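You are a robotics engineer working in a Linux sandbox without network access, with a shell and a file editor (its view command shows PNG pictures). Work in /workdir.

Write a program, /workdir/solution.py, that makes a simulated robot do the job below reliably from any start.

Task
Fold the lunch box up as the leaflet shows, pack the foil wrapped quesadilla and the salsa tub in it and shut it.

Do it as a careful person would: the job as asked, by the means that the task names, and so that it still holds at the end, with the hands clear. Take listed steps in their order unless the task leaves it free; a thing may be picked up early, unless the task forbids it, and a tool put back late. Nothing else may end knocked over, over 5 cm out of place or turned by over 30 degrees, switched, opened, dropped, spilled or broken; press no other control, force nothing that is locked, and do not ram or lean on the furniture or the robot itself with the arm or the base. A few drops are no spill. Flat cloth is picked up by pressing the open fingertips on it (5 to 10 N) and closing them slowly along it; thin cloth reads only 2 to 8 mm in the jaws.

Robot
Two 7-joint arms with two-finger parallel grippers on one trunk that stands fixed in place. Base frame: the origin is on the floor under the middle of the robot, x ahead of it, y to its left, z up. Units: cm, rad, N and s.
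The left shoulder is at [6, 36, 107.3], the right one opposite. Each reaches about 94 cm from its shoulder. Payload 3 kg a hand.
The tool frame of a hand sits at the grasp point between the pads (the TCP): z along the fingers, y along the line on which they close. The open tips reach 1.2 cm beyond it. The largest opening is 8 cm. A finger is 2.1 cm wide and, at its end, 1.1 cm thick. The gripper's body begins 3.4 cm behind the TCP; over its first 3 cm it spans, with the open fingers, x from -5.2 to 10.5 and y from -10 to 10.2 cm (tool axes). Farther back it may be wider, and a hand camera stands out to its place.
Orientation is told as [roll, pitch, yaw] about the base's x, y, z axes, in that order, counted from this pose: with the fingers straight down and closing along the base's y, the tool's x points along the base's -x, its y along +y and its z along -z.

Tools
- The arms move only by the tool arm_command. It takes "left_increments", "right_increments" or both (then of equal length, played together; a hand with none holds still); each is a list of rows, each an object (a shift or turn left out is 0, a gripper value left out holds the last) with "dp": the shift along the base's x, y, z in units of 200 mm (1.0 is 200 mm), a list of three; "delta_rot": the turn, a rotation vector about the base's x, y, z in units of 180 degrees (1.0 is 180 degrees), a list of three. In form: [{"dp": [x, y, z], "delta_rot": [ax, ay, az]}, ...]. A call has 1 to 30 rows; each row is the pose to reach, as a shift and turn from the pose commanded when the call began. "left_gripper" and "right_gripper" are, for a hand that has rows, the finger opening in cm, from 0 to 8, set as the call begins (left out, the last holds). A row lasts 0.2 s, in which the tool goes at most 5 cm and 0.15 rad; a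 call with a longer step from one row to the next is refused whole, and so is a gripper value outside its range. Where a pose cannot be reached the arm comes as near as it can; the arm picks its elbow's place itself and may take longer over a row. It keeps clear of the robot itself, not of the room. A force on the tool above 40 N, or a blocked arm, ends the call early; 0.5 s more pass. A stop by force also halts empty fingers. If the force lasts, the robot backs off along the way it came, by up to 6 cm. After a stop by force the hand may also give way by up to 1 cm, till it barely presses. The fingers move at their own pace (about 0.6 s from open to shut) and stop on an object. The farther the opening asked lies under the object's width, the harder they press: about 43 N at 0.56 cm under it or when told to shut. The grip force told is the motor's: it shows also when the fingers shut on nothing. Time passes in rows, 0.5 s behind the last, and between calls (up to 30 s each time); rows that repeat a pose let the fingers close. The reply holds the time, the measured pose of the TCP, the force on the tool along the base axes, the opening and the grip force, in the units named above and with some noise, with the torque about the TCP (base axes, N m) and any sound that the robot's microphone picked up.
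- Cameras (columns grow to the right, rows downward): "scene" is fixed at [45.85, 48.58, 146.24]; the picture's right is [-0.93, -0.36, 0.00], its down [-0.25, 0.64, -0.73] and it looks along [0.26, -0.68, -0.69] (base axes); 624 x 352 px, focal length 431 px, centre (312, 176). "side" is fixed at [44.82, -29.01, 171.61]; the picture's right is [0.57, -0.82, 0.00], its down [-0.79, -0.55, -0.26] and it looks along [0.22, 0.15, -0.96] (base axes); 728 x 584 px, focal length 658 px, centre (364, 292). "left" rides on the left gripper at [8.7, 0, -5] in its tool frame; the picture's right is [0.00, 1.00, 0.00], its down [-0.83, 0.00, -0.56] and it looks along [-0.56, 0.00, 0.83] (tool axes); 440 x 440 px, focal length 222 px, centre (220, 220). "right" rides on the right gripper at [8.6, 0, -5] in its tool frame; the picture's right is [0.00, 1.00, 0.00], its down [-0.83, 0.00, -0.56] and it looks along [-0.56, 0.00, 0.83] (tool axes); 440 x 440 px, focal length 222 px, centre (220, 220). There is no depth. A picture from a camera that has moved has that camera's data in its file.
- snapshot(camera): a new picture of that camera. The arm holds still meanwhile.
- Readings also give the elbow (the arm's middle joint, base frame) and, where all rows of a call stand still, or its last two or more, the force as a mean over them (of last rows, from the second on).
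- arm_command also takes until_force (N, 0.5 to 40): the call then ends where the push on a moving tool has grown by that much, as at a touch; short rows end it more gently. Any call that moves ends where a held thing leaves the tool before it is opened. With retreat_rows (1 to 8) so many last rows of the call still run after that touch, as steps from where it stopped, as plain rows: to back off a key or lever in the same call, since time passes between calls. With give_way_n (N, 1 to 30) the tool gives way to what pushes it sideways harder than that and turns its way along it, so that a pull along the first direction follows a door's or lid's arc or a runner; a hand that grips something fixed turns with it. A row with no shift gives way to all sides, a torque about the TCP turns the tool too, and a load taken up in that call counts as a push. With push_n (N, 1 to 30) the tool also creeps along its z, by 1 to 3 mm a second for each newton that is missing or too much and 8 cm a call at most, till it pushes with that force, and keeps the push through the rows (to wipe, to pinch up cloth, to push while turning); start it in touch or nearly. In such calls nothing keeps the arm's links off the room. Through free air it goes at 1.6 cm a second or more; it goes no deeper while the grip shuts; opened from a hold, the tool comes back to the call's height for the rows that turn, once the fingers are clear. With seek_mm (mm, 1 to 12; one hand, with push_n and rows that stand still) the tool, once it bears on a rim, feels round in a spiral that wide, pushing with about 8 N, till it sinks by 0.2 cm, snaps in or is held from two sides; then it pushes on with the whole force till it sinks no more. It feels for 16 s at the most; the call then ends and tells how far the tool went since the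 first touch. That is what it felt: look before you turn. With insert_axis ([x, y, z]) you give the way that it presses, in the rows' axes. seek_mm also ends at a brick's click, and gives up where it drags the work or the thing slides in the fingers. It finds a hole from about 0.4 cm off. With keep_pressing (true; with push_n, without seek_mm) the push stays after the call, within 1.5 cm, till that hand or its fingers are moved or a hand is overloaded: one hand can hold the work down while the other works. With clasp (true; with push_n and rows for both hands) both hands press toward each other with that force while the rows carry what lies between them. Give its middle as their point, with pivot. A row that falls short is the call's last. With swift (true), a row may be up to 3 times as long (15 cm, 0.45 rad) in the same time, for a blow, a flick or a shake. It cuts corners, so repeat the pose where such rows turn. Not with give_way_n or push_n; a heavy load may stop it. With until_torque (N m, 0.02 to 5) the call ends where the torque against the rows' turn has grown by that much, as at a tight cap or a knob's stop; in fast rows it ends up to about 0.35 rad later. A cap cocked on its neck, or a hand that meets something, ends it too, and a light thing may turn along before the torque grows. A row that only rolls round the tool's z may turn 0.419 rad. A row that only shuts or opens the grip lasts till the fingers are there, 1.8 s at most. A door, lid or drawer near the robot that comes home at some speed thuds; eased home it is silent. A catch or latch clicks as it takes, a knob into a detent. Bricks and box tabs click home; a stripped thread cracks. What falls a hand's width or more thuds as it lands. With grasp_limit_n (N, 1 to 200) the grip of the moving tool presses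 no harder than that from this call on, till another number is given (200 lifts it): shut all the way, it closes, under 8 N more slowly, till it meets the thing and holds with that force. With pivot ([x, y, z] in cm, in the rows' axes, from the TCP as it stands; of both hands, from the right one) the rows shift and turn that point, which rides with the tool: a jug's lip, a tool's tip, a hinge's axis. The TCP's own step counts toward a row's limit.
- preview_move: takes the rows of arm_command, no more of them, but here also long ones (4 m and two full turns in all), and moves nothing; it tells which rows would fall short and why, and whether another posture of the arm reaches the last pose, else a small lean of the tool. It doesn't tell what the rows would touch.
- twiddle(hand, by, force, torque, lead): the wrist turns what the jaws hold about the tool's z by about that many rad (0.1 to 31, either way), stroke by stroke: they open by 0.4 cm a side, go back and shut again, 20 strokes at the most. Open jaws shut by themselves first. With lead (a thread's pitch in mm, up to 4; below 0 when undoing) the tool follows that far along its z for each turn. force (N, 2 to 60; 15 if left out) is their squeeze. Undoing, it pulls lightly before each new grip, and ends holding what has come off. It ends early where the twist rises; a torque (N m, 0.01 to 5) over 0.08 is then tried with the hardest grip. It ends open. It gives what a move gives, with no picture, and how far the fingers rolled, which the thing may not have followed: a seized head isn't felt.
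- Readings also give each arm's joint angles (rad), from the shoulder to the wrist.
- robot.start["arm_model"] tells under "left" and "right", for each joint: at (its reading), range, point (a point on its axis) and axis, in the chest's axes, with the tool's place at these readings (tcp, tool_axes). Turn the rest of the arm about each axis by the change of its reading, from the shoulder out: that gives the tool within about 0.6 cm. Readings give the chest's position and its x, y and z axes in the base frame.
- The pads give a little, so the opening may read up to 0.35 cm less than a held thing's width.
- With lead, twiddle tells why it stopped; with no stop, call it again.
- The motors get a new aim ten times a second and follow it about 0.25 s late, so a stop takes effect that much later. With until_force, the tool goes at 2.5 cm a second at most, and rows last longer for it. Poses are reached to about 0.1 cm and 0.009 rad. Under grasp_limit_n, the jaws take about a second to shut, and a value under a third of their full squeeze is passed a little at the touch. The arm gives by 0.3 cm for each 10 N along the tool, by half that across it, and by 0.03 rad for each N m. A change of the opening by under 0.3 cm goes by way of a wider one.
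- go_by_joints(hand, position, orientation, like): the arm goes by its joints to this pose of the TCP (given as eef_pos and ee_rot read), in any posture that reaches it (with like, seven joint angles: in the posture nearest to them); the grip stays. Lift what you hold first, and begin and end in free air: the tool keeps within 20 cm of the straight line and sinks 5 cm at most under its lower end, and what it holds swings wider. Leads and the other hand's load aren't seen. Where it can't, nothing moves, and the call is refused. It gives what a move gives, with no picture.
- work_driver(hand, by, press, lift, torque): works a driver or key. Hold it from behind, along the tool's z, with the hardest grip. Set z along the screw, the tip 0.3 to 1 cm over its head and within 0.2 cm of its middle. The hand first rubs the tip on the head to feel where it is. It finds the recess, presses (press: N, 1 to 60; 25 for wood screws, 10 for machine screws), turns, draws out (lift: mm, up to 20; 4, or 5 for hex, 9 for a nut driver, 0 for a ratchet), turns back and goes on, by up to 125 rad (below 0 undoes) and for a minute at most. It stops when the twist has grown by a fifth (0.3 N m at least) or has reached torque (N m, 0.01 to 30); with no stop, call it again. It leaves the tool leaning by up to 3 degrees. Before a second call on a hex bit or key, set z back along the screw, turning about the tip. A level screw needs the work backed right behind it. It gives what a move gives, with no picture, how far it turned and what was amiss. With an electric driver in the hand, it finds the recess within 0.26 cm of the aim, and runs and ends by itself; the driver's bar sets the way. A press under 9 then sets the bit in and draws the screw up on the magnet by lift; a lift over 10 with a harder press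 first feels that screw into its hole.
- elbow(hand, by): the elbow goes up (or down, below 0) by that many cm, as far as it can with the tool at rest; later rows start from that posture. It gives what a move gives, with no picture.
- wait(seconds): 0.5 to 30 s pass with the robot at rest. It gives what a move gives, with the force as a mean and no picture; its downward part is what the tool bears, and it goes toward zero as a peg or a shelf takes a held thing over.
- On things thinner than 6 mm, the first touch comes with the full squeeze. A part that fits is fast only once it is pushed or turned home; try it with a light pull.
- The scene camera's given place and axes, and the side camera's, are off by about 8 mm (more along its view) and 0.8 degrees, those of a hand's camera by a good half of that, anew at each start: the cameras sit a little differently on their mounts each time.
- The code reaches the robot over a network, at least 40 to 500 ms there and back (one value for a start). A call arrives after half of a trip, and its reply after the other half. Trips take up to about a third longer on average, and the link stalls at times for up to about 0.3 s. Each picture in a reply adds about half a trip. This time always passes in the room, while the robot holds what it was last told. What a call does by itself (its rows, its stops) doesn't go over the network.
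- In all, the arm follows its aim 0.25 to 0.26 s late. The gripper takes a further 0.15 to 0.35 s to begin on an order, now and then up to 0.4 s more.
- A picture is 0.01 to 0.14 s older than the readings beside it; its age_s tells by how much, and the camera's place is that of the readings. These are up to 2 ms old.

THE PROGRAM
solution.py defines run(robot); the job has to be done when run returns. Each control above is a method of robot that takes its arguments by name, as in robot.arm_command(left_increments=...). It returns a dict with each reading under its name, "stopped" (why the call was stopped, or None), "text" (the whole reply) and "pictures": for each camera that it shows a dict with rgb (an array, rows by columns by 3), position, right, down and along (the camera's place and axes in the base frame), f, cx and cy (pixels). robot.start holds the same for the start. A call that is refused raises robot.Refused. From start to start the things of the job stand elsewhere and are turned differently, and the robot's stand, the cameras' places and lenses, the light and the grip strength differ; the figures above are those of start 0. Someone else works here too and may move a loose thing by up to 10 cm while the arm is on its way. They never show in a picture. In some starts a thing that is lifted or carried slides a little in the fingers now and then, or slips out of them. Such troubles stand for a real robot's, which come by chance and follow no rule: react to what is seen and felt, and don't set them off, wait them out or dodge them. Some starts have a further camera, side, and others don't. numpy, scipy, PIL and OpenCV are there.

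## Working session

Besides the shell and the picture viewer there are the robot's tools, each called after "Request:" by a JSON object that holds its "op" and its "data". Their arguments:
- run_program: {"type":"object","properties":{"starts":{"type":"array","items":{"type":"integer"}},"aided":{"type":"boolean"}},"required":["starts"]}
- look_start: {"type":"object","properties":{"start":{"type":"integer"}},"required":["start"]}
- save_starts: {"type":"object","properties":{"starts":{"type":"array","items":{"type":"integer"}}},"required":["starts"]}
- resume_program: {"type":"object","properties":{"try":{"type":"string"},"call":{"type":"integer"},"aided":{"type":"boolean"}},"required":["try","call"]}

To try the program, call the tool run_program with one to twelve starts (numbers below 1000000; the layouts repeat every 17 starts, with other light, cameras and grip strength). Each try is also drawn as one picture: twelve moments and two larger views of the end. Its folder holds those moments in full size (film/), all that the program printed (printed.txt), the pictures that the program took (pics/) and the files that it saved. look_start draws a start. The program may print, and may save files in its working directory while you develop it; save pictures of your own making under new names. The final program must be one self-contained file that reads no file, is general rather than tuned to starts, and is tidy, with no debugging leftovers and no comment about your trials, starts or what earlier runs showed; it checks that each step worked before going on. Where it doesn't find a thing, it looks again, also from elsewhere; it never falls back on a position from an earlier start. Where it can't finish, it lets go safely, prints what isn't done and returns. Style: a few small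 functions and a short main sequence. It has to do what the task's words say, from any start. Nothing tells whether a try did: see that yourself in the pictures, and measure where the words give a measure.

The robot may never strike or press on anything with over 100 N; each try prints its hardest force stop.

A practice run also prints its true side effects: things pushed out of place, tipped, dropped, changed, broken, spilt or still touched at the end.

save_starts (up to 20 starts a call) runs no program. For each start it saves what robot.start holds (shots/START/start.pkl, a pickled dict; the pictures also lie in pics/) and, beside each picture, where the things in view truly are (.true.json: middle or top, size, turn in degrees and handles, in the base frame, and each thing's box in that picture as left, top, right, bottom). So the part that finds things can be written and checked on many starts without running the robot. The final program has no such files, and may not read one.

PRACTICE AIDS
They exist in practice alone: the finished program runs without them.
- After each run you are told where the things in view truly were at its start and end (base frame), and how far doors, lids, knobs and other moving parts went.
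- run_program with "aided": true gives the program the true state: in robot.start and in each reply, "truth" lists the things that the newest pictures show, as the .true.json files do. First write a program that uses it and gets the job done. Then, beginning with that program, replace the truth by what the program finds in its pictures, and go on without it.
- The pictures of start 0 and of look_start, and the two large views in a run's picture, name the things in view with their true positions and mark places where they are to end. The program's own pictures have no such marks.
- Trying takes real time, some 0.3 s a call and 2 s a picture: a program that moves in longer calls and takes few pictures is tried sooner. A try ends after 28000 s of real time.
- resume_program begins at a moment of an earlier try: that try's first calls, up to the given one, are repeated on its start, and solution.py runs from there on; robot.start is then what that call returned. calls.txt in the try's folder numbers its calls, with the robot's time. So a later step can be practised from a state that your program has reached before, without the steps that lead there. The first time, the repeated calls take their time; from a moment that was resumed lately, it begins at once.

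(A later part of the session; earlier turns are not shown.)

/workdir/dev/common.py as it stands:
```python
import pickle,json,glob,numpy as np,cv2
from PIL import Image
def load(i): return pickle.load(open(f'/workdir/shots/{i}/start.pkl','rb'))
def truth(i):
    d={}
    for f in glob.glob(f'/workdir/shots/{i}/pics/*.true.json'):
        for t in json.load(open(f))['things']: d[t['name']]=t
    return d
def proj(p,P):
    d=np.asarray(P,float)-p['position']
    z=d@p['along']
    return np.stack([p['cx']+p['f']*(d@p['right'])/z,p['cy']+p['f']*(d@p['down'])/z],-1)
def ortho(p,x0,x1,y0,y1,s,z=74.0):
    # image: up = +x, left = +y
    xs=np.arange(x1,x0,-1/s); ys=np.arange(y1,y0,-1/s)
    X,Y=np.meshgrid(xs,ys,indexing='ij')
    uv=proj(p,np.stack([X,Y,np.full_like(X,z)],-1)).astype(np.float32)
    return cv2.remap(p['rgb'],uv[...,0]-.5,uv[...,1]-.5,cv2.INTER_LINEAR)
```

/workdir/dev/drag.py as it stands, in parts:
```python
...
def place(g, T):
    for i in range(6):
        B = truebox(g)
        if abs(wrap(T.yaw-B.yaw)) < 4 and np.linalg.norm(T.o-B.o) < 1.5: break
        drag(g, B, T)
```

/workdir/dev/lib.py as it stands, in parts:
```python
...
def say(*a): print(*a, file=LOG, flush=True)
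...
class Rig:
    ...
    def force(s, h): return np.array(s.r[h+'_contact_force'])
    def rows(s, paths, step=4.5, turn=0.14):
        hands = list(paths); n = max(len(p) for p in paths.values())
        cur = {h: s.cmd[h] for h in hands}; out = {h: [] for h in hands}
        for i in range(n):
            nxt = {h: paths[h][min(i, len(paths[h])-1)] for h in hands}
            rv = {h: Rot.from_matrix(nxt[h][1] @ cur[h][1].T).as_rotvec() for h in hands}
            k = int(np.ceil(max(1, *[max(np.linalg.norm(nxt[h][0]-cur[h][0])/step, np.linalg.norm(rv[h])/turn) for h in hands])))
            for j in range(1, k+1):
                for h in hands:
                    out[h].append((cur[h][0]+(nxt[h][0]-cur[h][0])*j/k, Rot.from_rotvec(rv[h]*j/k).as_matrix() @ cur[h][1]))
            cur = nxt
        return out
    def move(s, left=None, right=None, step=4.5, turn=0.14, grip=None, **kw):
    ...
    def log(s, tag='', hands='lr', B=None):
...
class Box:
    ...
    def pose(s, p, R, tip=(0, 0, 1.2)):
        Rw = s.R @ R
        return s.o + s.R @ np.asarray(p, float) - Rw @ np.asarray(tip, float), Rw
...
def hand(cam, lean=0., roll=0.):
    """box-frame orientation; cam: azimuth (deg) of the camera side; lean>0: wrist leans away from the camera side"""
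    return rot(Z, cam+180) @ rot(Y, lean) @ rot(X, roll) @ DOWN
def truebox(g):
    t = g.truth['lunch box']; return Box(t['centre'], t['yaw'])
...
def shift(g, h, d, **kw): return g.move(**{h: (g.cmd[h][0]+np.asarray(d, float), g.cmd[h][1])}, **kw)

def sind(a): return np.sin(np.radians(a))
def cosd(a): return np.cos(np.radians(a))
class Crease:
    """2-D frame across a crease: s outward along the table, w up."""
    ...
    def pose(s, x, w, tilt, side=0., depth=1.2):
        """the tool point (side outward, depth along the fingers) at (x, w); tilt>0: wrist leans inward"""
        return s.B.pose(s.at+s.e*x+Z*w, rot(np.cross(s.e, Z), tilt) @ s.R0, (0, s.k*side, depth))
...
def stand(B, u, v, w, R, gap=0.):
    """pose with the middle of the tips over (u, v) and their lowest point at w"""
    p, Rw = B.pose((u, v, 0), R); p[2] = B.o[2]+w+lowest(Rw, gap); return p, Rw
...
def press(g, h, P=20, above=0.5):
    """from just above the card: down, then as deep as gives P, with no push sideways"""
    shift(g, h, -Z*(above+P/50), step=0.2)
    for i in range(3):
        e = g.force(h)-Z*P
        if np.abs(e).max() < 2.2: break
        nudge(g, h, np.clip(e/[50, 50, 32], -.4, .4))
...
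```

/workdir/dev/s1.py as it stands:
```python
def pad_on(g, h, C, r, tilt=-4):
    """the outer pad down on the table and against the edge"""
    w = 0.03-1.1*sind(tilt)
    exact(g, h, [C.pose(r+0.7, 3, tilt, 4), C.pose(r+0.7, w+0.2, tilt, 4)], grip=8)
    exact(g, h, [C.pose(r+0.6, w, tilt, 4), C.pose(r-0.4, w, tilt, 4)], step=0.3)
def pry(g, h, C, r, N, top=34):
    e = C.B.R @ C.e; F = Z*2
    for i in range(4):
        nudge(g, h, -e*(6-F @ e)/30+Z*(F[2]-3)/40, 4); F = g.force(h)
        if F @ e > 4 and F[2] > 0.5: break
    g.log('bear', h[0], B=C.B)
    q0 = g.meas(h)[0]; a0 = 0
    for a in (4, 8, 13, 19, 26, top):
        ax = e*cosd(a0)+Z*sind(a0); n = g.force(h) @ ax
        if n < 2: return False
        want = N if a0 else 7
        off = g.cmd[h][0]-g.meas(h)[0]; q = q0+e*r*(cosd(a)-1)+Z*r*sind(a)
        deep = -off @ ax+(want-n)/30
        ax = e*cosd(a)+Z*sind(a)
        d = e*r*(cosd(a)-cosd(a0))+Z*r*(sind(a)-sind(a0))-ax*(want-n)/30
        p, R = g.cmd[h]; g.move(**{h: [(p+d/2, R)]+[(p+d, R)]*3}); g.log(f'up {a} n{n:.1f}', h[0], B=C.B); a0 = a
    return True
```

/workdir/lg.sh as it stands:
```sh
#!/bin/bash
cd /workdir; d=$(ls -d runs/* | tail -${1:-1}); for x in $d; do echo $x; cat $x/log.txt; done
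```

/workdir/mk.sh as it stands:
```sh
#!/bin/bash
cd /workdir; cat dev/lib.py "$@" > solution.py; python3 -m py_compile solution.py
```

View /workdir/runs/031_start14/film.png

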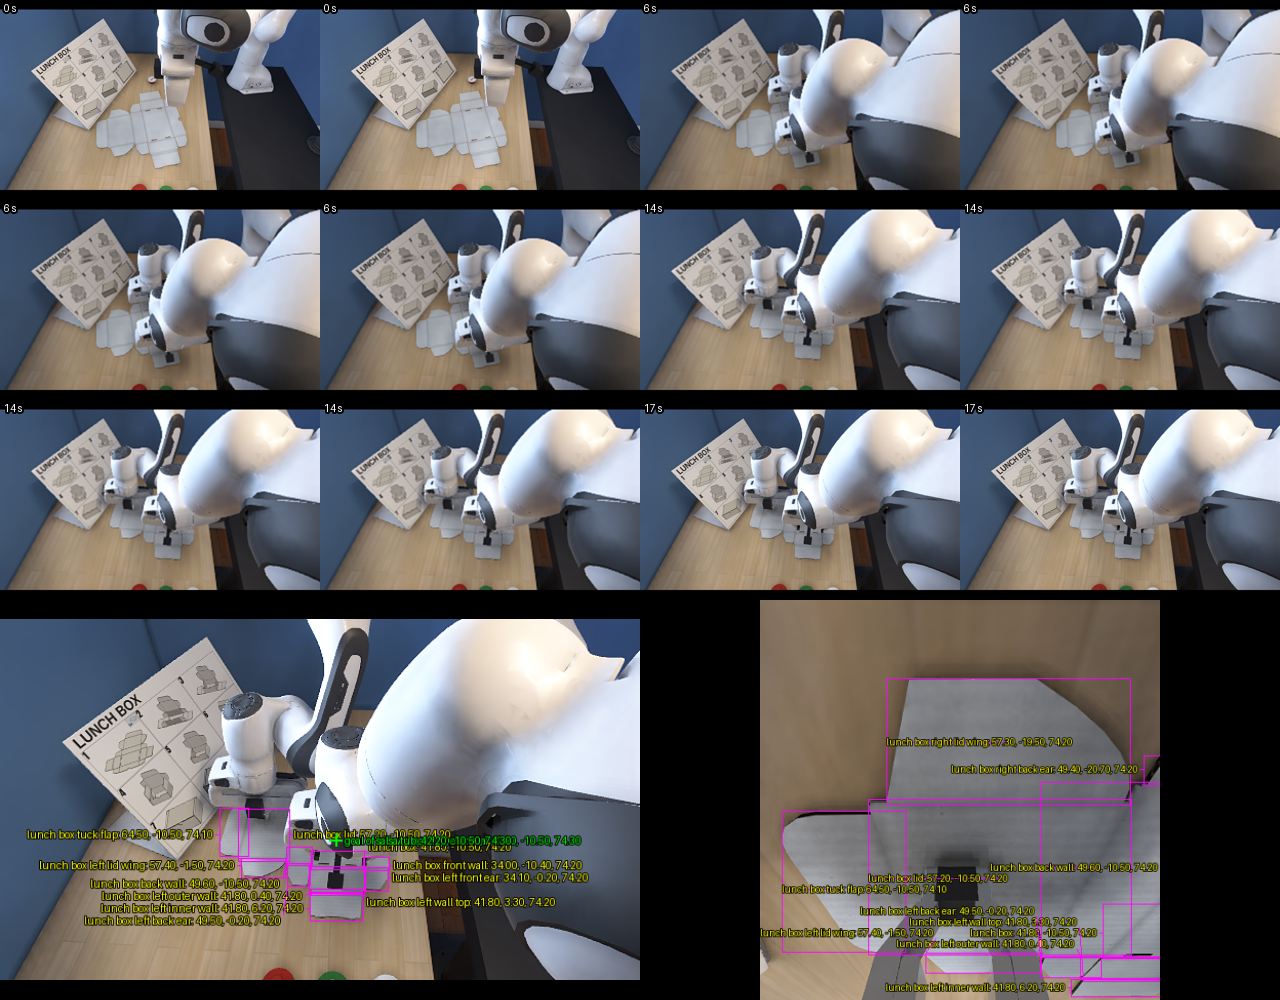

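```bash
cd /workdir; python3 - <<'E'
import sys; sys.path.insert(0,'dev')
from common import *
s=load(14); m=s['arm_model']
print(m.keys()); 
for h in ('left','right'):
    print(h, {k:(v if k!='joints' else None) for k,v in m[h].items()} if isinstance(m[h],dict) else m[h])
    if 'joints' in m[h]:
        for j in m[h]['joints']: print(j)
print([k for k in s])
E
```

```text
dict_keys(['left', 'right'])
left {'at': [-0.13474, -0.34366, 0.81455, 2.33857, 0.28449, 1.06151, 0.50841], 'range': [[-2.86234, 2.86234], [-1.72788, 1.72788], [-2.86234, 2.86234], [0.10472, 3.03687], [-2.86234, 2.86234], [-0.57596, 3.12414], [-3.64774, 2.07694]], 'point': [[6.0, 36.0, 0.0], [6.0, 36.0, 0.0], [-4.55, 34.57, 29.75], [1.54, 29.34, 31.66], [33.08, 9.13, 19.85], [33.08, 9.13, 19.85], [40.77, 4.85, 9.15]], 'axis': [[0.0, 0.0, -1.0], [-0.1344, 0.9909, 0.0], [0.3338, 0.0453, -0.9416], [0.5865, 0.772, 0.245], [-0.7628, 0.4248, 0.4876], [0.4865, 0.8737, 0.0], [0.0, 0.0, 1.0]], 'slides': [False, False, False, False, False, False, False], 'tcp': [40.77, 4.85, -0.85], 'tool_axes': [[-1.0, -0.0003, 0.0], [-0.0003, 1.0, 0.0], [0.0, 0.0, -1.0]]}
right {'at': [-0.11903, -0.42534, 0.02478, 2.63649, 0.01274, 0.93044, -0.10472], 'range': [[-2.86234, 2.86234], [-1.72788, 1.72788], [-2.86234, 2.86234], [0.10472, 3.03687], [-2.86234, 2.86234], [-0.57596, 3.12414], [-3.64774, 2.07694]], 'point': [[6.0, -36.0, 0.0], [6.0, -36.0, 0.0], [-6.95, -34.45, 28.78], [0.54, -35.14, 32.19], [36.07, -38.75, 15.86], [36.07, -38.75, 15.86], [44.83, -39.66, 5.16]], 'axis': [[0.0, 0.0, 1.0], [0.1188, 0.9929, 0.0], [-0.4097, 0.049, 0.9109], [0.0964, 0.9953, -0.0102], [0.7975, -0.0834, -0.5975], [0.104, 0.9946, 0.0], [0.0, 0.0, -1.0]], 'slides': [False, False, False, False, False, False, False], 'tcp': [44.83, -39.66, -4.84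], 'tool_axes': [[-1.0, -0.0005, 0.0], [-0.0005, 1.0, 0.0], [0.0, 0.0, -1.0]]}
['stopped', 'text', 'time_s', 'left_eef_pos', 'left_ee_rot', 'left_contact_force', 'left_wrist_torque', 'left_finger_gap', 'left_grasp_force', 'left_joint angles', 'left_elbow', 'right_eef_pos', 'right_ee_rot', 'right_contact_force', 'right_wrist_torque', 'right_finger_gap', 'right_grasp_force', 'right_joint angles', 'right_elbow', 'chest position', 'chest axes', 'pictures', 'arm_model']
```

```bash
cd /workdir; python3 - <<'E'
s=open('/workdir/dev/lib.py').read()
s=s.replace("def rows(s, paths, step=4.5, turn=0.14):","def rows(s, paths, step=4.5, turn=0.14):")
s+='''def preview(g, **paths):
    a = {}
    for h, rows in paths.items():
        p0, R0 = g.cmd[h]
        a[h+'_increments'] = [dict(dp=((p-p0)/20).tolist(), delta_rot=(Rot.from_matrix(R @ R0.T).as_rotvec()/np.pi).tolist()) for p, R in rows]
    return g.robot.preview_move(**a)['text']
def feasible(g, L, Rr):
    """each hand comes in from its own side"""
    t = preview(g, left=[(L[0]+[0, 20, 8], L[1]), (L[0]+[0, 20, 8], L[1]), L], right=[(Rr[0]+[0, -10, 8], Rr[1]), Rr, Rr])
    return t
'''
open('/workdir/dev/lib.py','w').write(s)
E
cat > dev/e10.py <<'E'
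def run(robot):
    g = Rig(robot); B = Box((42, -9), -90)
    g.move(left=(np.array([45, 20, 95.]), B.R @ hand(180)), right=(np.array([45, -35, 95.]), B.R @ hand(0)))
    say(feasible(g, B.pose((0, -6, 0), hand(180)), B.pose((0, 17, 0), hand(0))))
    say(feasible(g, B.pose((-15, 0, 0), hand(180)), B.pose((15, 0, 0), hand(0))))
    for az in range(-100, 101, 20):
        o = []
        for d in (14, 16, 18, 20, 22, 24, 26, 28, 30):
            v = np.array([cosd(az), sind(az), 0])*d/2
            t = feasible(g, B.pose(-v+[0, 5, 0], hand(180)), B.pose(v+[0, 5, 0], hand(0)))
            if 'short' not in t: break
        say(az, d)
E
./mk.sh dev/e10.py
```

```text
(no output)
```

Request:
{"op": "run_program", "data": {"starts": [14], "aided": true}}

```text
start 14: the program ran to its end; ended at 10 s after 41 calls; force stops 0; side effects: none; picture: runs/032_start14/film.png
truly, at the start (base frame, cm): lunch box middle [46.8, -7.0, 74.1], turned -74.0 degrees; foil wrapped quesadilla middle [40.9, -37.6, 74.8], turned -6.0 degrees; lunch box inside top [47.2, -6.9, 74.3], turned -74.0 degrees; salsa tub middle [51.3, -33.1, 75.0], turned -116.0 degrees; lunch box left wall top middle [43.0, 6.3, 74.1], turned to 0.0 degrees (shut 90.0, open 0.0); lunch box left outer wall middle [43.8, 3.5, 74.1], turned to -0.0 degrees (shut 90.0, open 0.0); lunch box left inner wall middle [42.2, 9.0, 74.1], turned to 0.0 degrees (shut 90.0, open 0.0); lunch box left front ear middle [36.6, 0.8, 74.1], turned to -0.0 degrees (shut 90.0, open 0.0); lunch box right inner wall middle [51.4, -22.9, 74.1], turned to 0.0 degrees (shut 90.0, open 0.0); lunch box left back ear middle [51.3, 5.0, 74.1], turned to 0.0 degrees (shut 90.0, open 0.0); lunch box right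 wall top middle [50.7, -20.2, 74.1], turned to 0.0 degrees (shut 90.0, open 0.0); lunch box right front ear middle [42.3, -19.0, 74.1], turned to -0.0 degrees (shut 90.0, open 0.0); lunch box front wall middle [39.4, -9.1, 74.1], turned to 0.0 degrees (shut 90.0, open 0.0); green lid middle [41.8, 21.2, 75.2], turned 90.0 degrees; lunch box right outer wall middle [49.9, -17.4, 74.1], turned to -0.0 degrees (shut 90.0, open 0.0); lunch box back wall middle [54.3, -4.8, 74.1], turned to -0.0 degrees (shut 90.0, open 0.0)
truly, at the end (base frame, cm): lunch box middle [46.8, -7.0, 74.1], turned -74.0 degrees; foil wrapped quesadilla middle [40.9, -37.6, 74.8], turned -6.0 degrees; lunch box inside top [47.2, -6.9, 74.3], turned -74.0 degrees; salsa tub middle [51.3, -33.1, 75.0], turned -116.0 degrees; green lid middle [41.8, 21.2, 75.2], turned 90.0 degrees; red lid middle [50.6, 21.2, 75.2], turned 90.0 degrees; salsa cup middle [41.8, 29.8, 75.7], turned 90.0 degrees; sour cream cup middle [50.6, 29.8, 75.7], turned 90.0 degrees; white lid middle [33.0, 21.2, 75.2], turned 90.0 degrees; lunch box left inner wall middle [42.2, 9.0, 74.1], turned to 0.0 degrees (shut 90.0, open 0.0); lunch box right inner wall middle [51.4, -22.9, 74.1], turned to 0.0 degrees (shut 90.0, open 0.0); guacamole cup middle [33.0, 29.8, 75.7], turned 90.0 degrees; lunch box left wall top middle [43.0, 6.3, 74.1], turned to 0.0 degrees (shut 90.0, open 0.0); lunch box right wall top middle [50.7, -20.2, 74.1], turned to 0.0 degrees (shut 90.0, open 0.0); lunch box right front ear middle [42.3, -19.0, 74.1], turned to -0.0 degrees (shut 90.0, open 0.0); lunch box left back ear middle [51.3, 5.0, 74.1], turned to 0.0 degrees (shut 90.0, open 0.0)
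truly, parts that move: lunch box left wall top turns from 90 (shut) to 0 (open) degrees: 0 at the start, 0 to 0 on the way, 0 at the end; lunch box left outer wall turns from 90 (shut) to 0 (open) degrees: -0 at the start, -0 to -0 on the way, -0 at the end; lunch box left inner wall turns from 90 (shut) to 0 (open) degrees: 0 at the start, 0 to 0 on the way, 0 at the end; lunch box left front ear turns from 90 (shut) to 0 (open) degrees: -0 at the start, -0 to -0 on the way, -0 at the end; lunch box right inner wall turns from 90 (shut) to 0 (open) degrees: 0 at the start, 0 to 0 on the way, 0 at the end; lunch box left back ear turns from 90 (shut) to 0 (open) degrees: 0 at the start, 0 to 0 on the way, 0 at the end; lunch box right wall top turns from 90 (shut) to 0 (open) degrees: 0 at the start, 0 to 0 on the way, 0 at the end; lunch box right front ear turns from 90 (shut) to 0 (open) degrees: -0 at the start, -0 to -0 on the way, -0 at the end
```

```bash
cd /workdir; ./lg.sh
```

```text
runs/032_start14
left hand would fall short: row 3 (row 3: the arm would meet the other arm; short by 13.1 cm and 0.0 rad; another posture of the arm reaches the last pose)
every row is in reach
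-100 26
-80 14
-60 14
-40 14
-20 14
0 14
20 14
40 22
60 24
80 24
100 28
```

```bash
cd /workdir
cat > dev/e9.py <<'E'
def run(robot):
    g = Rig(robot); place(g, Box((42, -9), -75))
    h = 'right'; r = 4.93; H = hand(180)
    B = truebox(g); C = Crease(B, (3.5, -5.27), (0, -1), 0)
    g.move(left=stand(B, 3.5, 18, 8, H), right=C.pose(r+0.7, 8, -4, 4), grip={'left': 0, 'right': 8})
    g.move(left=stand(B, 3.5, 18, 0.8, H))
    pad_on(g, h, C, r); press(g, 'left', 25); g.log('held', B=B)
    pry(g, h, C, r, 12); g.log('end', B=B)
    shift(g, h, -B.R[:, 1]*2+Z); g.log('free', B=B)
E
./mk.sh dev/drag.py dev/s1.py dev/e9.py
```

```text
(no output)
```

Request:
{"op": "run_program", "data": {"starts": [14], "aided": true}}

```text
start 14: the program ran to its end; ended at 37 s after 24 calls; force stops 0; side effects: lunch lid is still touched; picture: runs/033_start14/film.png
truly, at the start (base frame, cm): lunch box middle [46.8, -7.0, 74.1], turned -74.0 degrees; foil wrapped quesadilla middle [40.9, -37.6, 74.8], turned -6.0 degrees; lunch box inside top [47.2, -6.9, 74.3], turned -74.0 degrees; salsa tub middle [51.3, -33.1, 75.0], turned -116.0 degrees; lunch box left wall top middle [43.0, 6.3, 74.1], turned to 0.0 degrees (shut 90.0, open 0.0); lunch box left outer wall middle [43.8, 3.5, 74.1], turned to -0.0 degrees (shut 90.0, open 0.0); lunch box left inner wall middle [42.2, 9.0, 74.1], turned to 0.0 degrees (shut 90.0, open 0.0); lunch box left front ear middle [36.6, 0.8, 74.1], turned to -0.0 degrees (shut 90.0, open 0.0); lunch box right inner wall middle [51.4, -22.9, 74.1], turned to 0.0 degrees (shut 90.0, open 0.0); lunch box left back ear middle [51.3, 5.0, 74.1], turned to 0.0 degrees (shut 90.0, open 0.0); lunch box right wall top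 middle [50.7, -20.2, 74.1], turned to 0.0 degrees (shut 90.0, open 0.0); lunch box right front ear middle [42.3, -19.0, 74.1], turned to -0.0 degrees (shut 90.0, open 0.0); lunch box front wall middle [39.4, -9.1, 74.1], turned to 0.0 degrees (shut 90.0, open 0.0); green lid middle [41.8, 21.2, 75.2], turned 90.0 degrees; lunch box right outer wall middle [49.9, -17.4, 74.1], turned to -0.0 degrees (shut 90.0, open 0.0); lunch box back wall middle [54.3, -4.8, 74.1], turned to -0.0 degrees (shut 90.0, open 0.0)
truly, at the end (base frame, cm): lunch box middle [42.7, -9.0, 74.2], turned -76.0 degrees; foil wrapped quesadilla middle [40.9, -37.6, 74.8], turned -6.0 degrees; lunch box inside top [43.0, -8.9, 74.3], turned -76.0 degrees; salsa tub middle [51.3, -33.1, 75.0], turned -116.0 degrees; lunch box lid middle [57.6, -5.1, 74.1], turned to 0.1 degrees (shut 90.0, open 0.0); lunch box right lid wing middle [60.0, -13.9, 74.2], turned to 0.3 degrees (shut 90.0, open 0.0); lunch box front wall middle [35.1, -10.9, 74.2], turned to 1.0 degrees (shut 90.0, open 0.0); lunch box tuck flap middle [64.6, -3.3, 74.1], turned to 0.2 degrees (shut 90.0, open 0.0); lunch box right front ear middle [37.8, -20.8, 74.2], turned to 0.1 degrees (shut 90.0, open 0.0); lunch box back wall middle [50.2, -7.0, 74.2], turned to -0.2 degrees (shut 90.0, open 0.0); lunch box right outer wall middle [45.4, -19.5, 74.2], turned to -0.1 degrees (shut 90.0, open 0.0); lunch box right back ear middle [52.6, -17.0, 74.2], turned to 0.1 degrees (shut 90.0, open 0.0); lunch box left lid wing middle [55.5, 3.6, 74.1], turned to 0.1 degrees (shut 90.0, open 0.0); lunch box right wall top middle [46.1, -22.3, 74.2], turned to 0.4 degrees (shut 90.0, open 0.0); lunch box left front ear middle [32.7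, -1.0, 74.2], turned to 0.0 degrees (shut 90.0, open 0.0); lunch box right inner wall middle [46.8, -25.1, 74.2], turned to -0.0 degrees (shut 90.0, open 0.0)
truly, parts that move: lunch box left wall top turns from 90 (shut) to 0 (open) degrees: 0 at the start, 0 to 0.4 on the way, 0.4 at the end; lunch box left outer wall turns from 90 (shut) to 0 (open) degrees: -0 at the start, -0 to -0 on the way, -0 at the end; lunch box left inner wall turns from 90 (shut) to 0 (open) degrees: 0 at the start, 0 to 0 on the way, -0 at the end; lunch box left front ear turns from 90 (shut) to 0 (open) degrees: -0 at the start, -0 to -0 on the way, 0 at the end; lunch box right inner wall turns from 90 (shut) to 0 (open) degrees: 0 at the start, 0 to 0 on the way, -0 at the end; lunch box left back ear turns from 90 (shut) to 0 (open) degrees: 0 at the start, 0 to 0.1 on the way, 0.1 at the end; lunch box right wall top turns from 90 (shut) to 0 (open) degrees: 0 at the start, 0 to 0.4 on the way, 0.4 at the end; lunch box right front ear turns from 90 (shut) to 0 (open) degrees: -0 at the start, -0 to 0.1 on the way, 0.1 at the end
```

```bash
cd /workdir; ./lg.sh
```

```text
runs/033_start14
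[3] pressed: l[47.19 4.51 75.49] F[0.0 1.7 7.1] g0.00 r[46.56 -18.50 75.49] F[-1.9 -1.5 7.5] g0.00 |  @46.8,-7.0,-74
[4] dragged -1 [-5.98 -2.58  0.  ]: l[41.34 1.99 75.49] F[1.6 2.2 6.5] g0.00 r[40.39 -20.84 75.49] F[1.9 0.1 5.2] g0.00 e[0.17 0.19 0.00] 0.2d |  @41.7,-9.3,-76
[15] held: l[3.50 18.10 1.47] F[-2.4 -2.0 23.7] g0.00 e[0.25 0.27 1.11] 0.3d r[3.56 -5.85 1.59] F[0.2 0.0 -0.2] g7.99 |  @42.2,-9.1,-75
[17] bear: r[3.57 -5.72 1.53] F[2.9 -6.1 4.2] g8.01 e[0.07 -0.15 0.04] 0.5d |  @42.3,-9.1,-75
[18] up 4 n6.1: r[3.48 -5.66 1.83] F[1.5 -4.9 0.7] g8.01 | LID=1 @42.3,-9.1,-76 tilt1
[19] up 8 n4.9: r[3.44 -5.59 2.06] F[1.1 -9.5 0.4] g8.01 e[-0.06 -0.33 -0.08] 0.5d | BW=1 LID=1 @42.3,-9.1,-76 tilt2
[20] up 13 n9.4: r[3.49 -5.44 2.38] F[0.8 -11.8 0.4] g8.01 e[-0.01 -0.34 -0.16] 0.6d | BW=2 LID=1 @42.5,-9.0,-76 tilt3
[21] up 19 n11.6: r[3.48 -5.39 2.87] F[0.9 -12.0 0.8] g8.01 e[-0.02 -0.45 -0.16] 0.6d | BW=2 LID=2 @42.5,-9.1,-76 tilt4
[22] up 26 n11.6: r[3.50 -5.26 3.30] F[-0.1 -16.2 0.7] g8.02 e[0.00 -0.56 -0.28] 0.9d | BW=4 LID=2 @42.6,-9.0,-76 tilt6
[23] up 34 n14.9: r[3.47 -5.02 3.90] F[-0.3 -17.3 1.5] g8.02 e[-0.03 -0.58 -0.33] 1.0d | BW=6 FW=2 LID=2 @42.7,-9.0,-76 tilt8
[23] end: l[3.51 18.54 1.44] F[1.3 8.9 20.4] g0.00 e[0.26 0.71 1.08] 0.8d r[3.47 -5.02 3.90] F[-0.3 -17.3 1.5] g8.02 e[-0.03 -0.58 -0.33] 1.0d | BW=6 FW=2 LID=2 @42.7,-9.0,-76 tilt8
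[24] free: l[3.51 18.52 1.44] F[1.5 7.6 21.0] g0.00 e[0.26 0.69 1.08] 0.6d r[3.58 -6.18 5.04] F[0.2 -0.6 0.1] g7.97 e[0.08 0.26 -0.19] 0.2d | FW=1 @42.7,-9.0,-76
```

```bash
cd /workdir; ls; cat dev/lib.py
```

```text
__pycache__
dev
lg.sh
mk.sh
pics
runs
shots
solution.py
start0
import numpy as np, cv2, pickle
from scipy.spatial.transform import Rotation as Rot
np.set_printoptions(precision=2, suppress=True, linewidth=200)
LOG = open('log.txt', 'w')
def say(*a): print(*a, file=LOG, flush=True)
DOWN = np.diag([-1., 1., -1.])
def rot(axis, deg):
    a = np.asarray(axis, float); return Rot.from_rotvec(a/np.linalg.norm(a)*np.radians(deg)).as_matrix()
X, Y, Z = np.eye(3)
class Rig:
    def __init__(s, robot):
        s.robot = robot; s.r = robot.start; s.cmd = {}; s.n = 0; s.truth = {}
        for h in ('left', 'right'): s.cmd[h] = s.meas(h)
        s.note(s.r)
    def note(s, r):
        t = r.get('truth')
        if t:
            if isinstance(t, dict): t = t.get('things', t)
            for x in t: s.truth[x['name']] = x
            s.fresh = {x['name'] for x in t}
    def meas(s, h):
        return np.array(s.r[h+'_eef_pos'], float), Rot.from_euler('xyz', s.r[h+'_ee_rot']).as_matrix() @ DOWN
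    def force(s, h): return np.array(s.r[h+'_contact_force'])
    def rows(s, paths, step=4.5, turn=0.14):
        hands = list(paths); n = max(len(p) for p in paths.values())
        cur = {h: s.cmd[h] for h in hands}; out = {h: [] for h in hands}
        for i in range(n):
            nxt = {h: paths[h][min(i, len(paths[h])-1)] for h in hands}
            rv = {h: Rot.from_matrix(nxt[h][1] @ cur[h][1].T).as_rotvec() for h in hands}
            k = int(np.ceil(max(1, *[max(np.linalg.norm(nxt[h][0]-cur[h][0])/step, np.linalg.norm(rv[h])/turn) for h in hands])))
            for j in range(1, k+1):
                for h in hands:
                    out[h].append((cur[h][0]+(nxt[h][0]-cur[h][0])*j/k, Rot.from_rotvec(rv[h]*j/k).as_matrix() @ cur[h][1]))
            cur = nxt
        return out
    def move(s, left=None, right=None, step=4.5, turn=0.14, grip=None, **kw):
        paths = {h: ([p] if isinstance(p, tuple) else p) for h, p in (('left', left), ('right', right)) if p is not None}
        rows = s.rows(paths, step, turn); n = len(next(iter(rows.values())))
        for i in range(0, n, 30):
            a = dict(kw)
            for h in rows:
                p0, R0 = s.cmd[h]
                a[h+'_increments'] = [dict(dp=((p-p0)/20).tolist(), delta_rot=(Rot.from_matrix(R @ R0.T).as_rotvec()/np.pi).tolist()) for p, R in rows[h][i:i+30]]
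                if grip is not None and i == 0:
                    g = grip.get(h) if isinstance(grip, dict) else grip
                    if g is not None: a[h+'_gripper'] = g
            s.r = s.robot.arm_command(**a); s.n += 1; s.note(s.r)
            for h in rows: s.cmd[h] = rows[h][i:i+30][-1]
            extra = [l for l in s.r['text'].split('\n') if ':' not in l[:22] and not l.startswith(('left_', 'right_', 'stops so far')) and 'joints allow' not in l and l]
            if extra and not s.r['stopped']: say('   NOTE', ' '.join(extra)[:400])
            for h in ('left', 'right'):
                off = np.linalg.norm(s.meas(h)[0]-s.cmd[h][0])
                if s.r['stopped'] or (h in rows and ('push_n' in kw or 'give_way_n' in kw or extra)):
                    if h in rows and extra and not s.r['stopped']: say('   short by', s.meas(h)[0]-s.cmd[h][0])
                    s.cmd[h] = s.meas(h)
            if s.r['stopped']:
                ('passed its limit' in s.r['stopped'] or 'until_force' not in kw) and say('   STOP', s.r['stopped'][:80]); return False
        return True
    def log(s, tag='', hands='lr', B=None):
        o = f'[{s.n}] {tag}:'
        f = lambda v, n=2: ' '.join(f'{x:.{n}f}' for x in v)
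        for h in ('left', 'right'):
            if h[0] not in hands: continue
            p, R = s.meas(h); F = s.force(h); d = p-s.cmd[h][0]
            e = np.degrees(np.linalg.norm(Rot.from_matrix(R @ s.cmd[h][1].T).as_rotvec()))
            if B: p, F, d = B.local(p), B.R.T @ F, B.R.T @ d
            o += f' {h[0]}[{f(p)}] F[{f(F,1)}] g{s.r[h+"_finger_gap"]:.2f}' + (f' e[{f(d)}] {e:.1f}d' if np.linalg.norm(d) > .15 or e > 1 else '')
        say(o + s.astr())
    def astr(s):
        if not s.truth: return ''
        ab = lambda n: ''.join(w[0] for w in n[10:].split()).upper() if n != 'lunch box lid' else 'LID'
        b = s.truth['lunch box']
        return ' | ' + ' '.join(f"{ab(n)}={t['now']:.0f}{'' if n in s.fresh else '?'}" for n, t in sorted(s.truth.items()) if 'now' in t and abs(t['now']) > 0.5) + f" @{b['centre'][0]},{b['centre'][1]},{b['yaw']:.0f}" + (f" tilt{b['tilt']}" if b['tilt'] else '')
    def snap(s, cam, name=None):
        r = s.robot.snapshot(camera=cam); s.n += 1; s.note(r); p = r['pictures'][cam]
        if name: pickle.dump(p, open(name+'.pkl', 'wb'))
        return p
class Box:
    def __init__(s, c, yaw, z=74.0):
        s.o = np.array([c[0], c[1], z]); s.R = rot(Z, yaw); s.yaw = yaw
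    def pose(s, p, R, tip=(0, 0, 1.2)):
        Rw = s.R @ R
        return s.o + s.R @ np.asarray(p, float) - Rw @ np.asarray(tip, float), Rw
    def local(s, p): return s.R.T @ (np.asarray(p) - s.o)
def hand(cam, lean=0., roll=0.):
    """box-frame orientation; cam: azimuth (deg) of the camera side; lean>0: wrist leans away from the camera side"""
    return rot(Z, cam+180) @ rot(Y, lean) @ rot(X, roll) @ DOWN
def truebox(g):
    t = g.truth['lunch box']; return Box(t['centre'], t['yaw'])
def hold(g, h, n=4, **kw): return g.move(**{h: [g.cmd[h]]*n}, **kw)
def shift(g, h, d, **kw): return g.move(**{h: (g.cmd[h][0]+np.asarray(d, float), g.cmd[h][1])}, **kw)

def sind(a): return np.sin(np.radians(a))
def cosd(a): return np.cos(np.radians(a))
class Crease:
    """2-D frame across a crease: s outward along the table, w up."""
    def __init__(s, B, at, out, cam):
        s.B = B; s.at = np.array([at[0], at[1], 0.]); s.e = np.array([out[0], out[1], 0.]); s.R0 = hand(cam)
        s.k = np.sign(s.R0[:, 1] @ s.e)
    def pose(s, x, w, tilt, side=0., depth=1.2):
        """the tool point (side outward, depth along the fingers) at (x, w); tilt>0: wrist leans inward"""
        return s.B.pose(s.at+s.e*x+Z*w, rot(np.cross(s.e, Z), tilt) @ s.R0, (0, s.k*side, depth))
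DN = [0, 0, -1]
def info(g, h, C):
    p, R = g.meas(h); e = C.B.R @ C.e
    say('     tilt %.2f' % np.degrees(np.arcsin(R[:, 2] @ e)), 'torque %.2f' % (np.array(g.r[h+'_wrist_torque']) @ np.cross(e, Z)), 'gf', g.r[h+'_grasp_force'], 't', g.r['time_s'])
def lowest(R, gap=0.):
    """how far the fingertips reach below the TCP"""
    return -1.2*R[2, 2]+0.9*abs(R[2, 0])+(gap/2+1.1)*abs(R[2, 1])
def stand(B, u, v, w, R, gap=0.):
    """pose with the middle of the tips over (u, v) and their lowest point at w"""
    p, Rw = B.pose((u, v, 0), R); p[2] = B.o[2]+w+lowest(Rw, gap); return p, Rw
def sync(g, h): g.cmd[h] = g.meas(h)
def exact(g, h, pose, tol=0.07, **kw):
    g.move(**{h: pose}, **kw); pose = pose[-1] if isinstance(pose, list) else pose
    if np.linalg.norm(g.meas(h)[0]-pose[0]) > tol: sync(g, h); g.move(**{h: pose})
def nudge(g, h, d, n=3):
    p, R = g.cmd[h]; return g.move(**{h: [(p+d, R)]*n})
def press(g, h, P=20, above=0.5):
    """from just above the card: down, then as deep as gives P, with no push sideways"""
    shift(g, h, -Z*(above+P/50), step=0.2)
    for i in range(3):
        e = g.force(h)-Z*P
        if np.abs(e).max() < 2.2: break
        nudge(g, h, np.clip(e/[50, 50, 32], -.4, .4))
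def pad_on(g, h, C, r, tilt=-4):
    """the outer pad down on the table and against the edge"""
    w = 0.03-1.1*sind(tilt)
    exact(g, h, [C.pose(r+0.7, 3, tilt, 4), C.pose(r+0.7, w+0.2, tilt, 4)], grip=8)
    exact(g, h, [C.pose(r+0.6, w, tilt, 4), C.pose(r-0.4, w, tilt, 4)], step=0.3)
def pad_bear(g, h, C, N=5):
    e = C.B.R @ C.e
    for i in range(4):
        F = g.force(h) @ e if i else 0
        if F > N-1.5: return True
        nudge(g, h, -e*(N-F)/25, 4)
    return False
def arc(g, h, C, r, angles, bow=0.35, roll=lambda a: 0):
    """carry the pad's edge on a circle about the crease, from where it bears"""
    p, R = g.cmd[h]; e = C.B.R @ C.e; T = np.array([0, C.k*4, 1.2]); q = p+R @ T; path = []
    for a in angles:
        rr = r-bow*min(1, a/12); R1 = rot(np.cross(e, Z), roll(a)) @ R
        path.append((q+e*(rr*cosd(a)-r)+Z*rr*sind(a)-R1 @ (T-[0, 0, np.clip((a-20)/30, 0, 1)]), R1))
    return path
def preview(g, **paths):
    a = {}
    for h, rows in paths.items():
        p0, R0 = g.cmd[h]
        a[h+'_increments'] = [dict(dp=((p-p0)/20).tolist(), delta_rot=(Rot.from_matrix(R @ R0.T).as_rotvec()/np.pi).tolist()) for p, R in rows]
    return g.robot.preview_move(**a)['text']
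def feasible(g, L, Rr):
    """each hand comes in from its own side"""
    t = preview(g, left=[(L[0]+[0, 20, 8], L[1]), (L[0]+[0, 20, 8], L[1]), L], right=[(Rr[0]+[0, -10, 8], Rr[1]), Rr, Rr])
    return t
```

```bash
cd /workdir; cat dev/drag.py dev/s1.py dev/e9.py; cat mk.sh lg.sh; ls dev runs
```

```text
def wrap(a): return (a+180) % 360-180
PAIRS = [((-11, 0), (11, 0))]+[((-k*a, b), (k*c, d)) for k in (1, -1) for a, b, c, d in ((11, -3.5, 11, 3.5), (10.3, -7.5, 10.3, 7.5), (6, -7.5, 5.5, 13), (3, -7.5, 3, 14))]+[((0, -7.3), (0, 15))]
def drag(g, B, T, P=7, gain=1.25):
    a = np.clip(wrap(T.yaw-B.yaw)*gain, -70, 70)
    az = lambda p: B.yaw+np.degrees(np.arctan2(p[0][1]-p[1][1], p[0][0]-p[1][0]))
    pair = min([p[::k] for p in PAIRS for k in (1, -1)], key=lambda p: abs(wrap(az(p)-90+a/2)))
    c = np.array([0, 4., 0]); c0 = B.o+B.R @ c; d = (T.o+T.R @ c-c0)*gain
    def at(f, w):
        Bf = Box(c0+d*f-rot(Z, B.yaw+a*f) @ c, B.yaw+a*f)
        return {h: Bf.pose((*p, w), hand(az(pair)-B.yaw+k)) for h, p, k in zip(('left', 'right'), pair, (0, 180))}
    g.move(**at(0, 6), grip=0); g.move(**at(0, 0.7), step=2)
    g.move(**{h: [g.cmd[h]]*5 for h in g.cmd}, push_n=P); g.log('pressed')
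    w = {h: g.cmd[h][0][2]-at(0, 0)[h][0][2] for h in g.cmd}
    g.move(**{h: [at(f, w[h])[h] for f in np.linspace(0, 1, 8)[1:]] for h in g.cmd}, step=1.0); g.log(f'dragged {a:.0f} {d}')
    g.move(**{h: (g.cmd[h][0]+Z*6, g.cmd[h][1]) for h in g.cmd})
def place(g, T):
    for i in range(6):
        B = truebox(g)
        if abs(wrap(T.yaw-B.yaw)) < 4 and np.linalg.norm(T.o-B.o) < 1.5: break
        drag(g, B, T)
def pad_on(g, h, C, r, tilt=-4):
    """the outer pad down on the table and against the edge"""
    w = 0.03-1.1*sind(tilt)
    exact(g, h, [C.pose(r+0.7, 3, tilt, 4), C.pose(r+0.7, w+0.2, tilt, 4)], grip=8)
    exact(g, h, [C.pose(r+0.6, w, tilt, 4), C.pose(r-0.4, w, tilt, 4)], step=0.3)
def pry(g, h, C, r, N, top=34):
    e = C.B.R @ C.e; F = Z*2
    for i in range(4):
        nudge(g, h, -e*(6-F @ e)/30+Z*(F[2]-3)/40, 4); F = g.force(h)
        if F @ e > 4 and F[2] > 0.5: break
    g.log('bear', h[0], B=C.B)
    q0 = g.meas(h)[0]; a0 = 0
    for a in (4, 8, 13, 19, 26, top):
        ax = e*cosd(a0)+Z*sind(a0); n = g.force(h) @ ax
        if n < 2: return False
        want = N if a0 else 7
        off = g.cmd[h][0]-g.meas(h)[0]; q = q0+e*r*(cosd(a)-1)+Z*r*sind(a)
        deep = -off @ ax+(want-n)/30
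        ax = e*cosd(a)+Z*sind(a)
        d = e*r*(cosd(a)-cosd(a0))+Z*r*(sind(a)-sind(a0))-ax*(want-n)/30
        p, R = g.cmd[h]; g.move(**{h: [(p+d/2, R)]+[(p+d, R)]*3}); g.log(f'up {a} n{n:.1f}', h[0], B=C.B); a0 = a
    return True
def run(robot):
    g = Rig(robot); place(g, Box((42, -9), -75))
    h = 'right'; r = 4.93; H = hand(180)
    B = truebox(g); C = Crease(B, (3.5, -5.27), (0, -1), 0)
    g.move(left=stand(B, 3.5, 18, 8, H), right=C.pose(r+0.7, 8, -4, 4), grip={'left': 0, 'right': 8})
    g.move(left=stand(B, 3.5, 18, 0.8, H))
    pad_on(g, h, C, r); press(g, 'left', 25); g.log('held', B=B)
    pry(g, h, C, r, 12); g.log('end', B=B)
    shift(g, h, -B.R[:, 1]*2+Z); g.log('free', B=B)
#!/bin/bash
cd /workdir; cat dev/lib.py "$@" > solution.py; python3 -m py_compile solution.py
#!/bin/bash
cd /workdir; d=$(ls -d runs/* | tail -${1:-1}); for x in $d; do echo $x; cat $x/log.txt; done
dev:
common.py
drag.py
e1.py
e10.py
e2.py
e3.py
e4.py
e5.py
e6.py
e7.py
e8.py
e9.py
handview.py
lib.py
model.py
outline.py
s1.py

runs:
002_start5
003_start5
004_start5
005_start5
006_start5
007_start5
008_start5
009_start5
010_start14
011_start14
012_start5
013_start0
014_start5
015_start5
016_start5
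017_start14
018_start14
019_start14
020_start14
021_start14
022_start14
023_start14
024_start14
024_start9
025_start14
026_start14
027_start14
028_start14
029_start14
030_start14
031_start14
032_start14
033_start14
```

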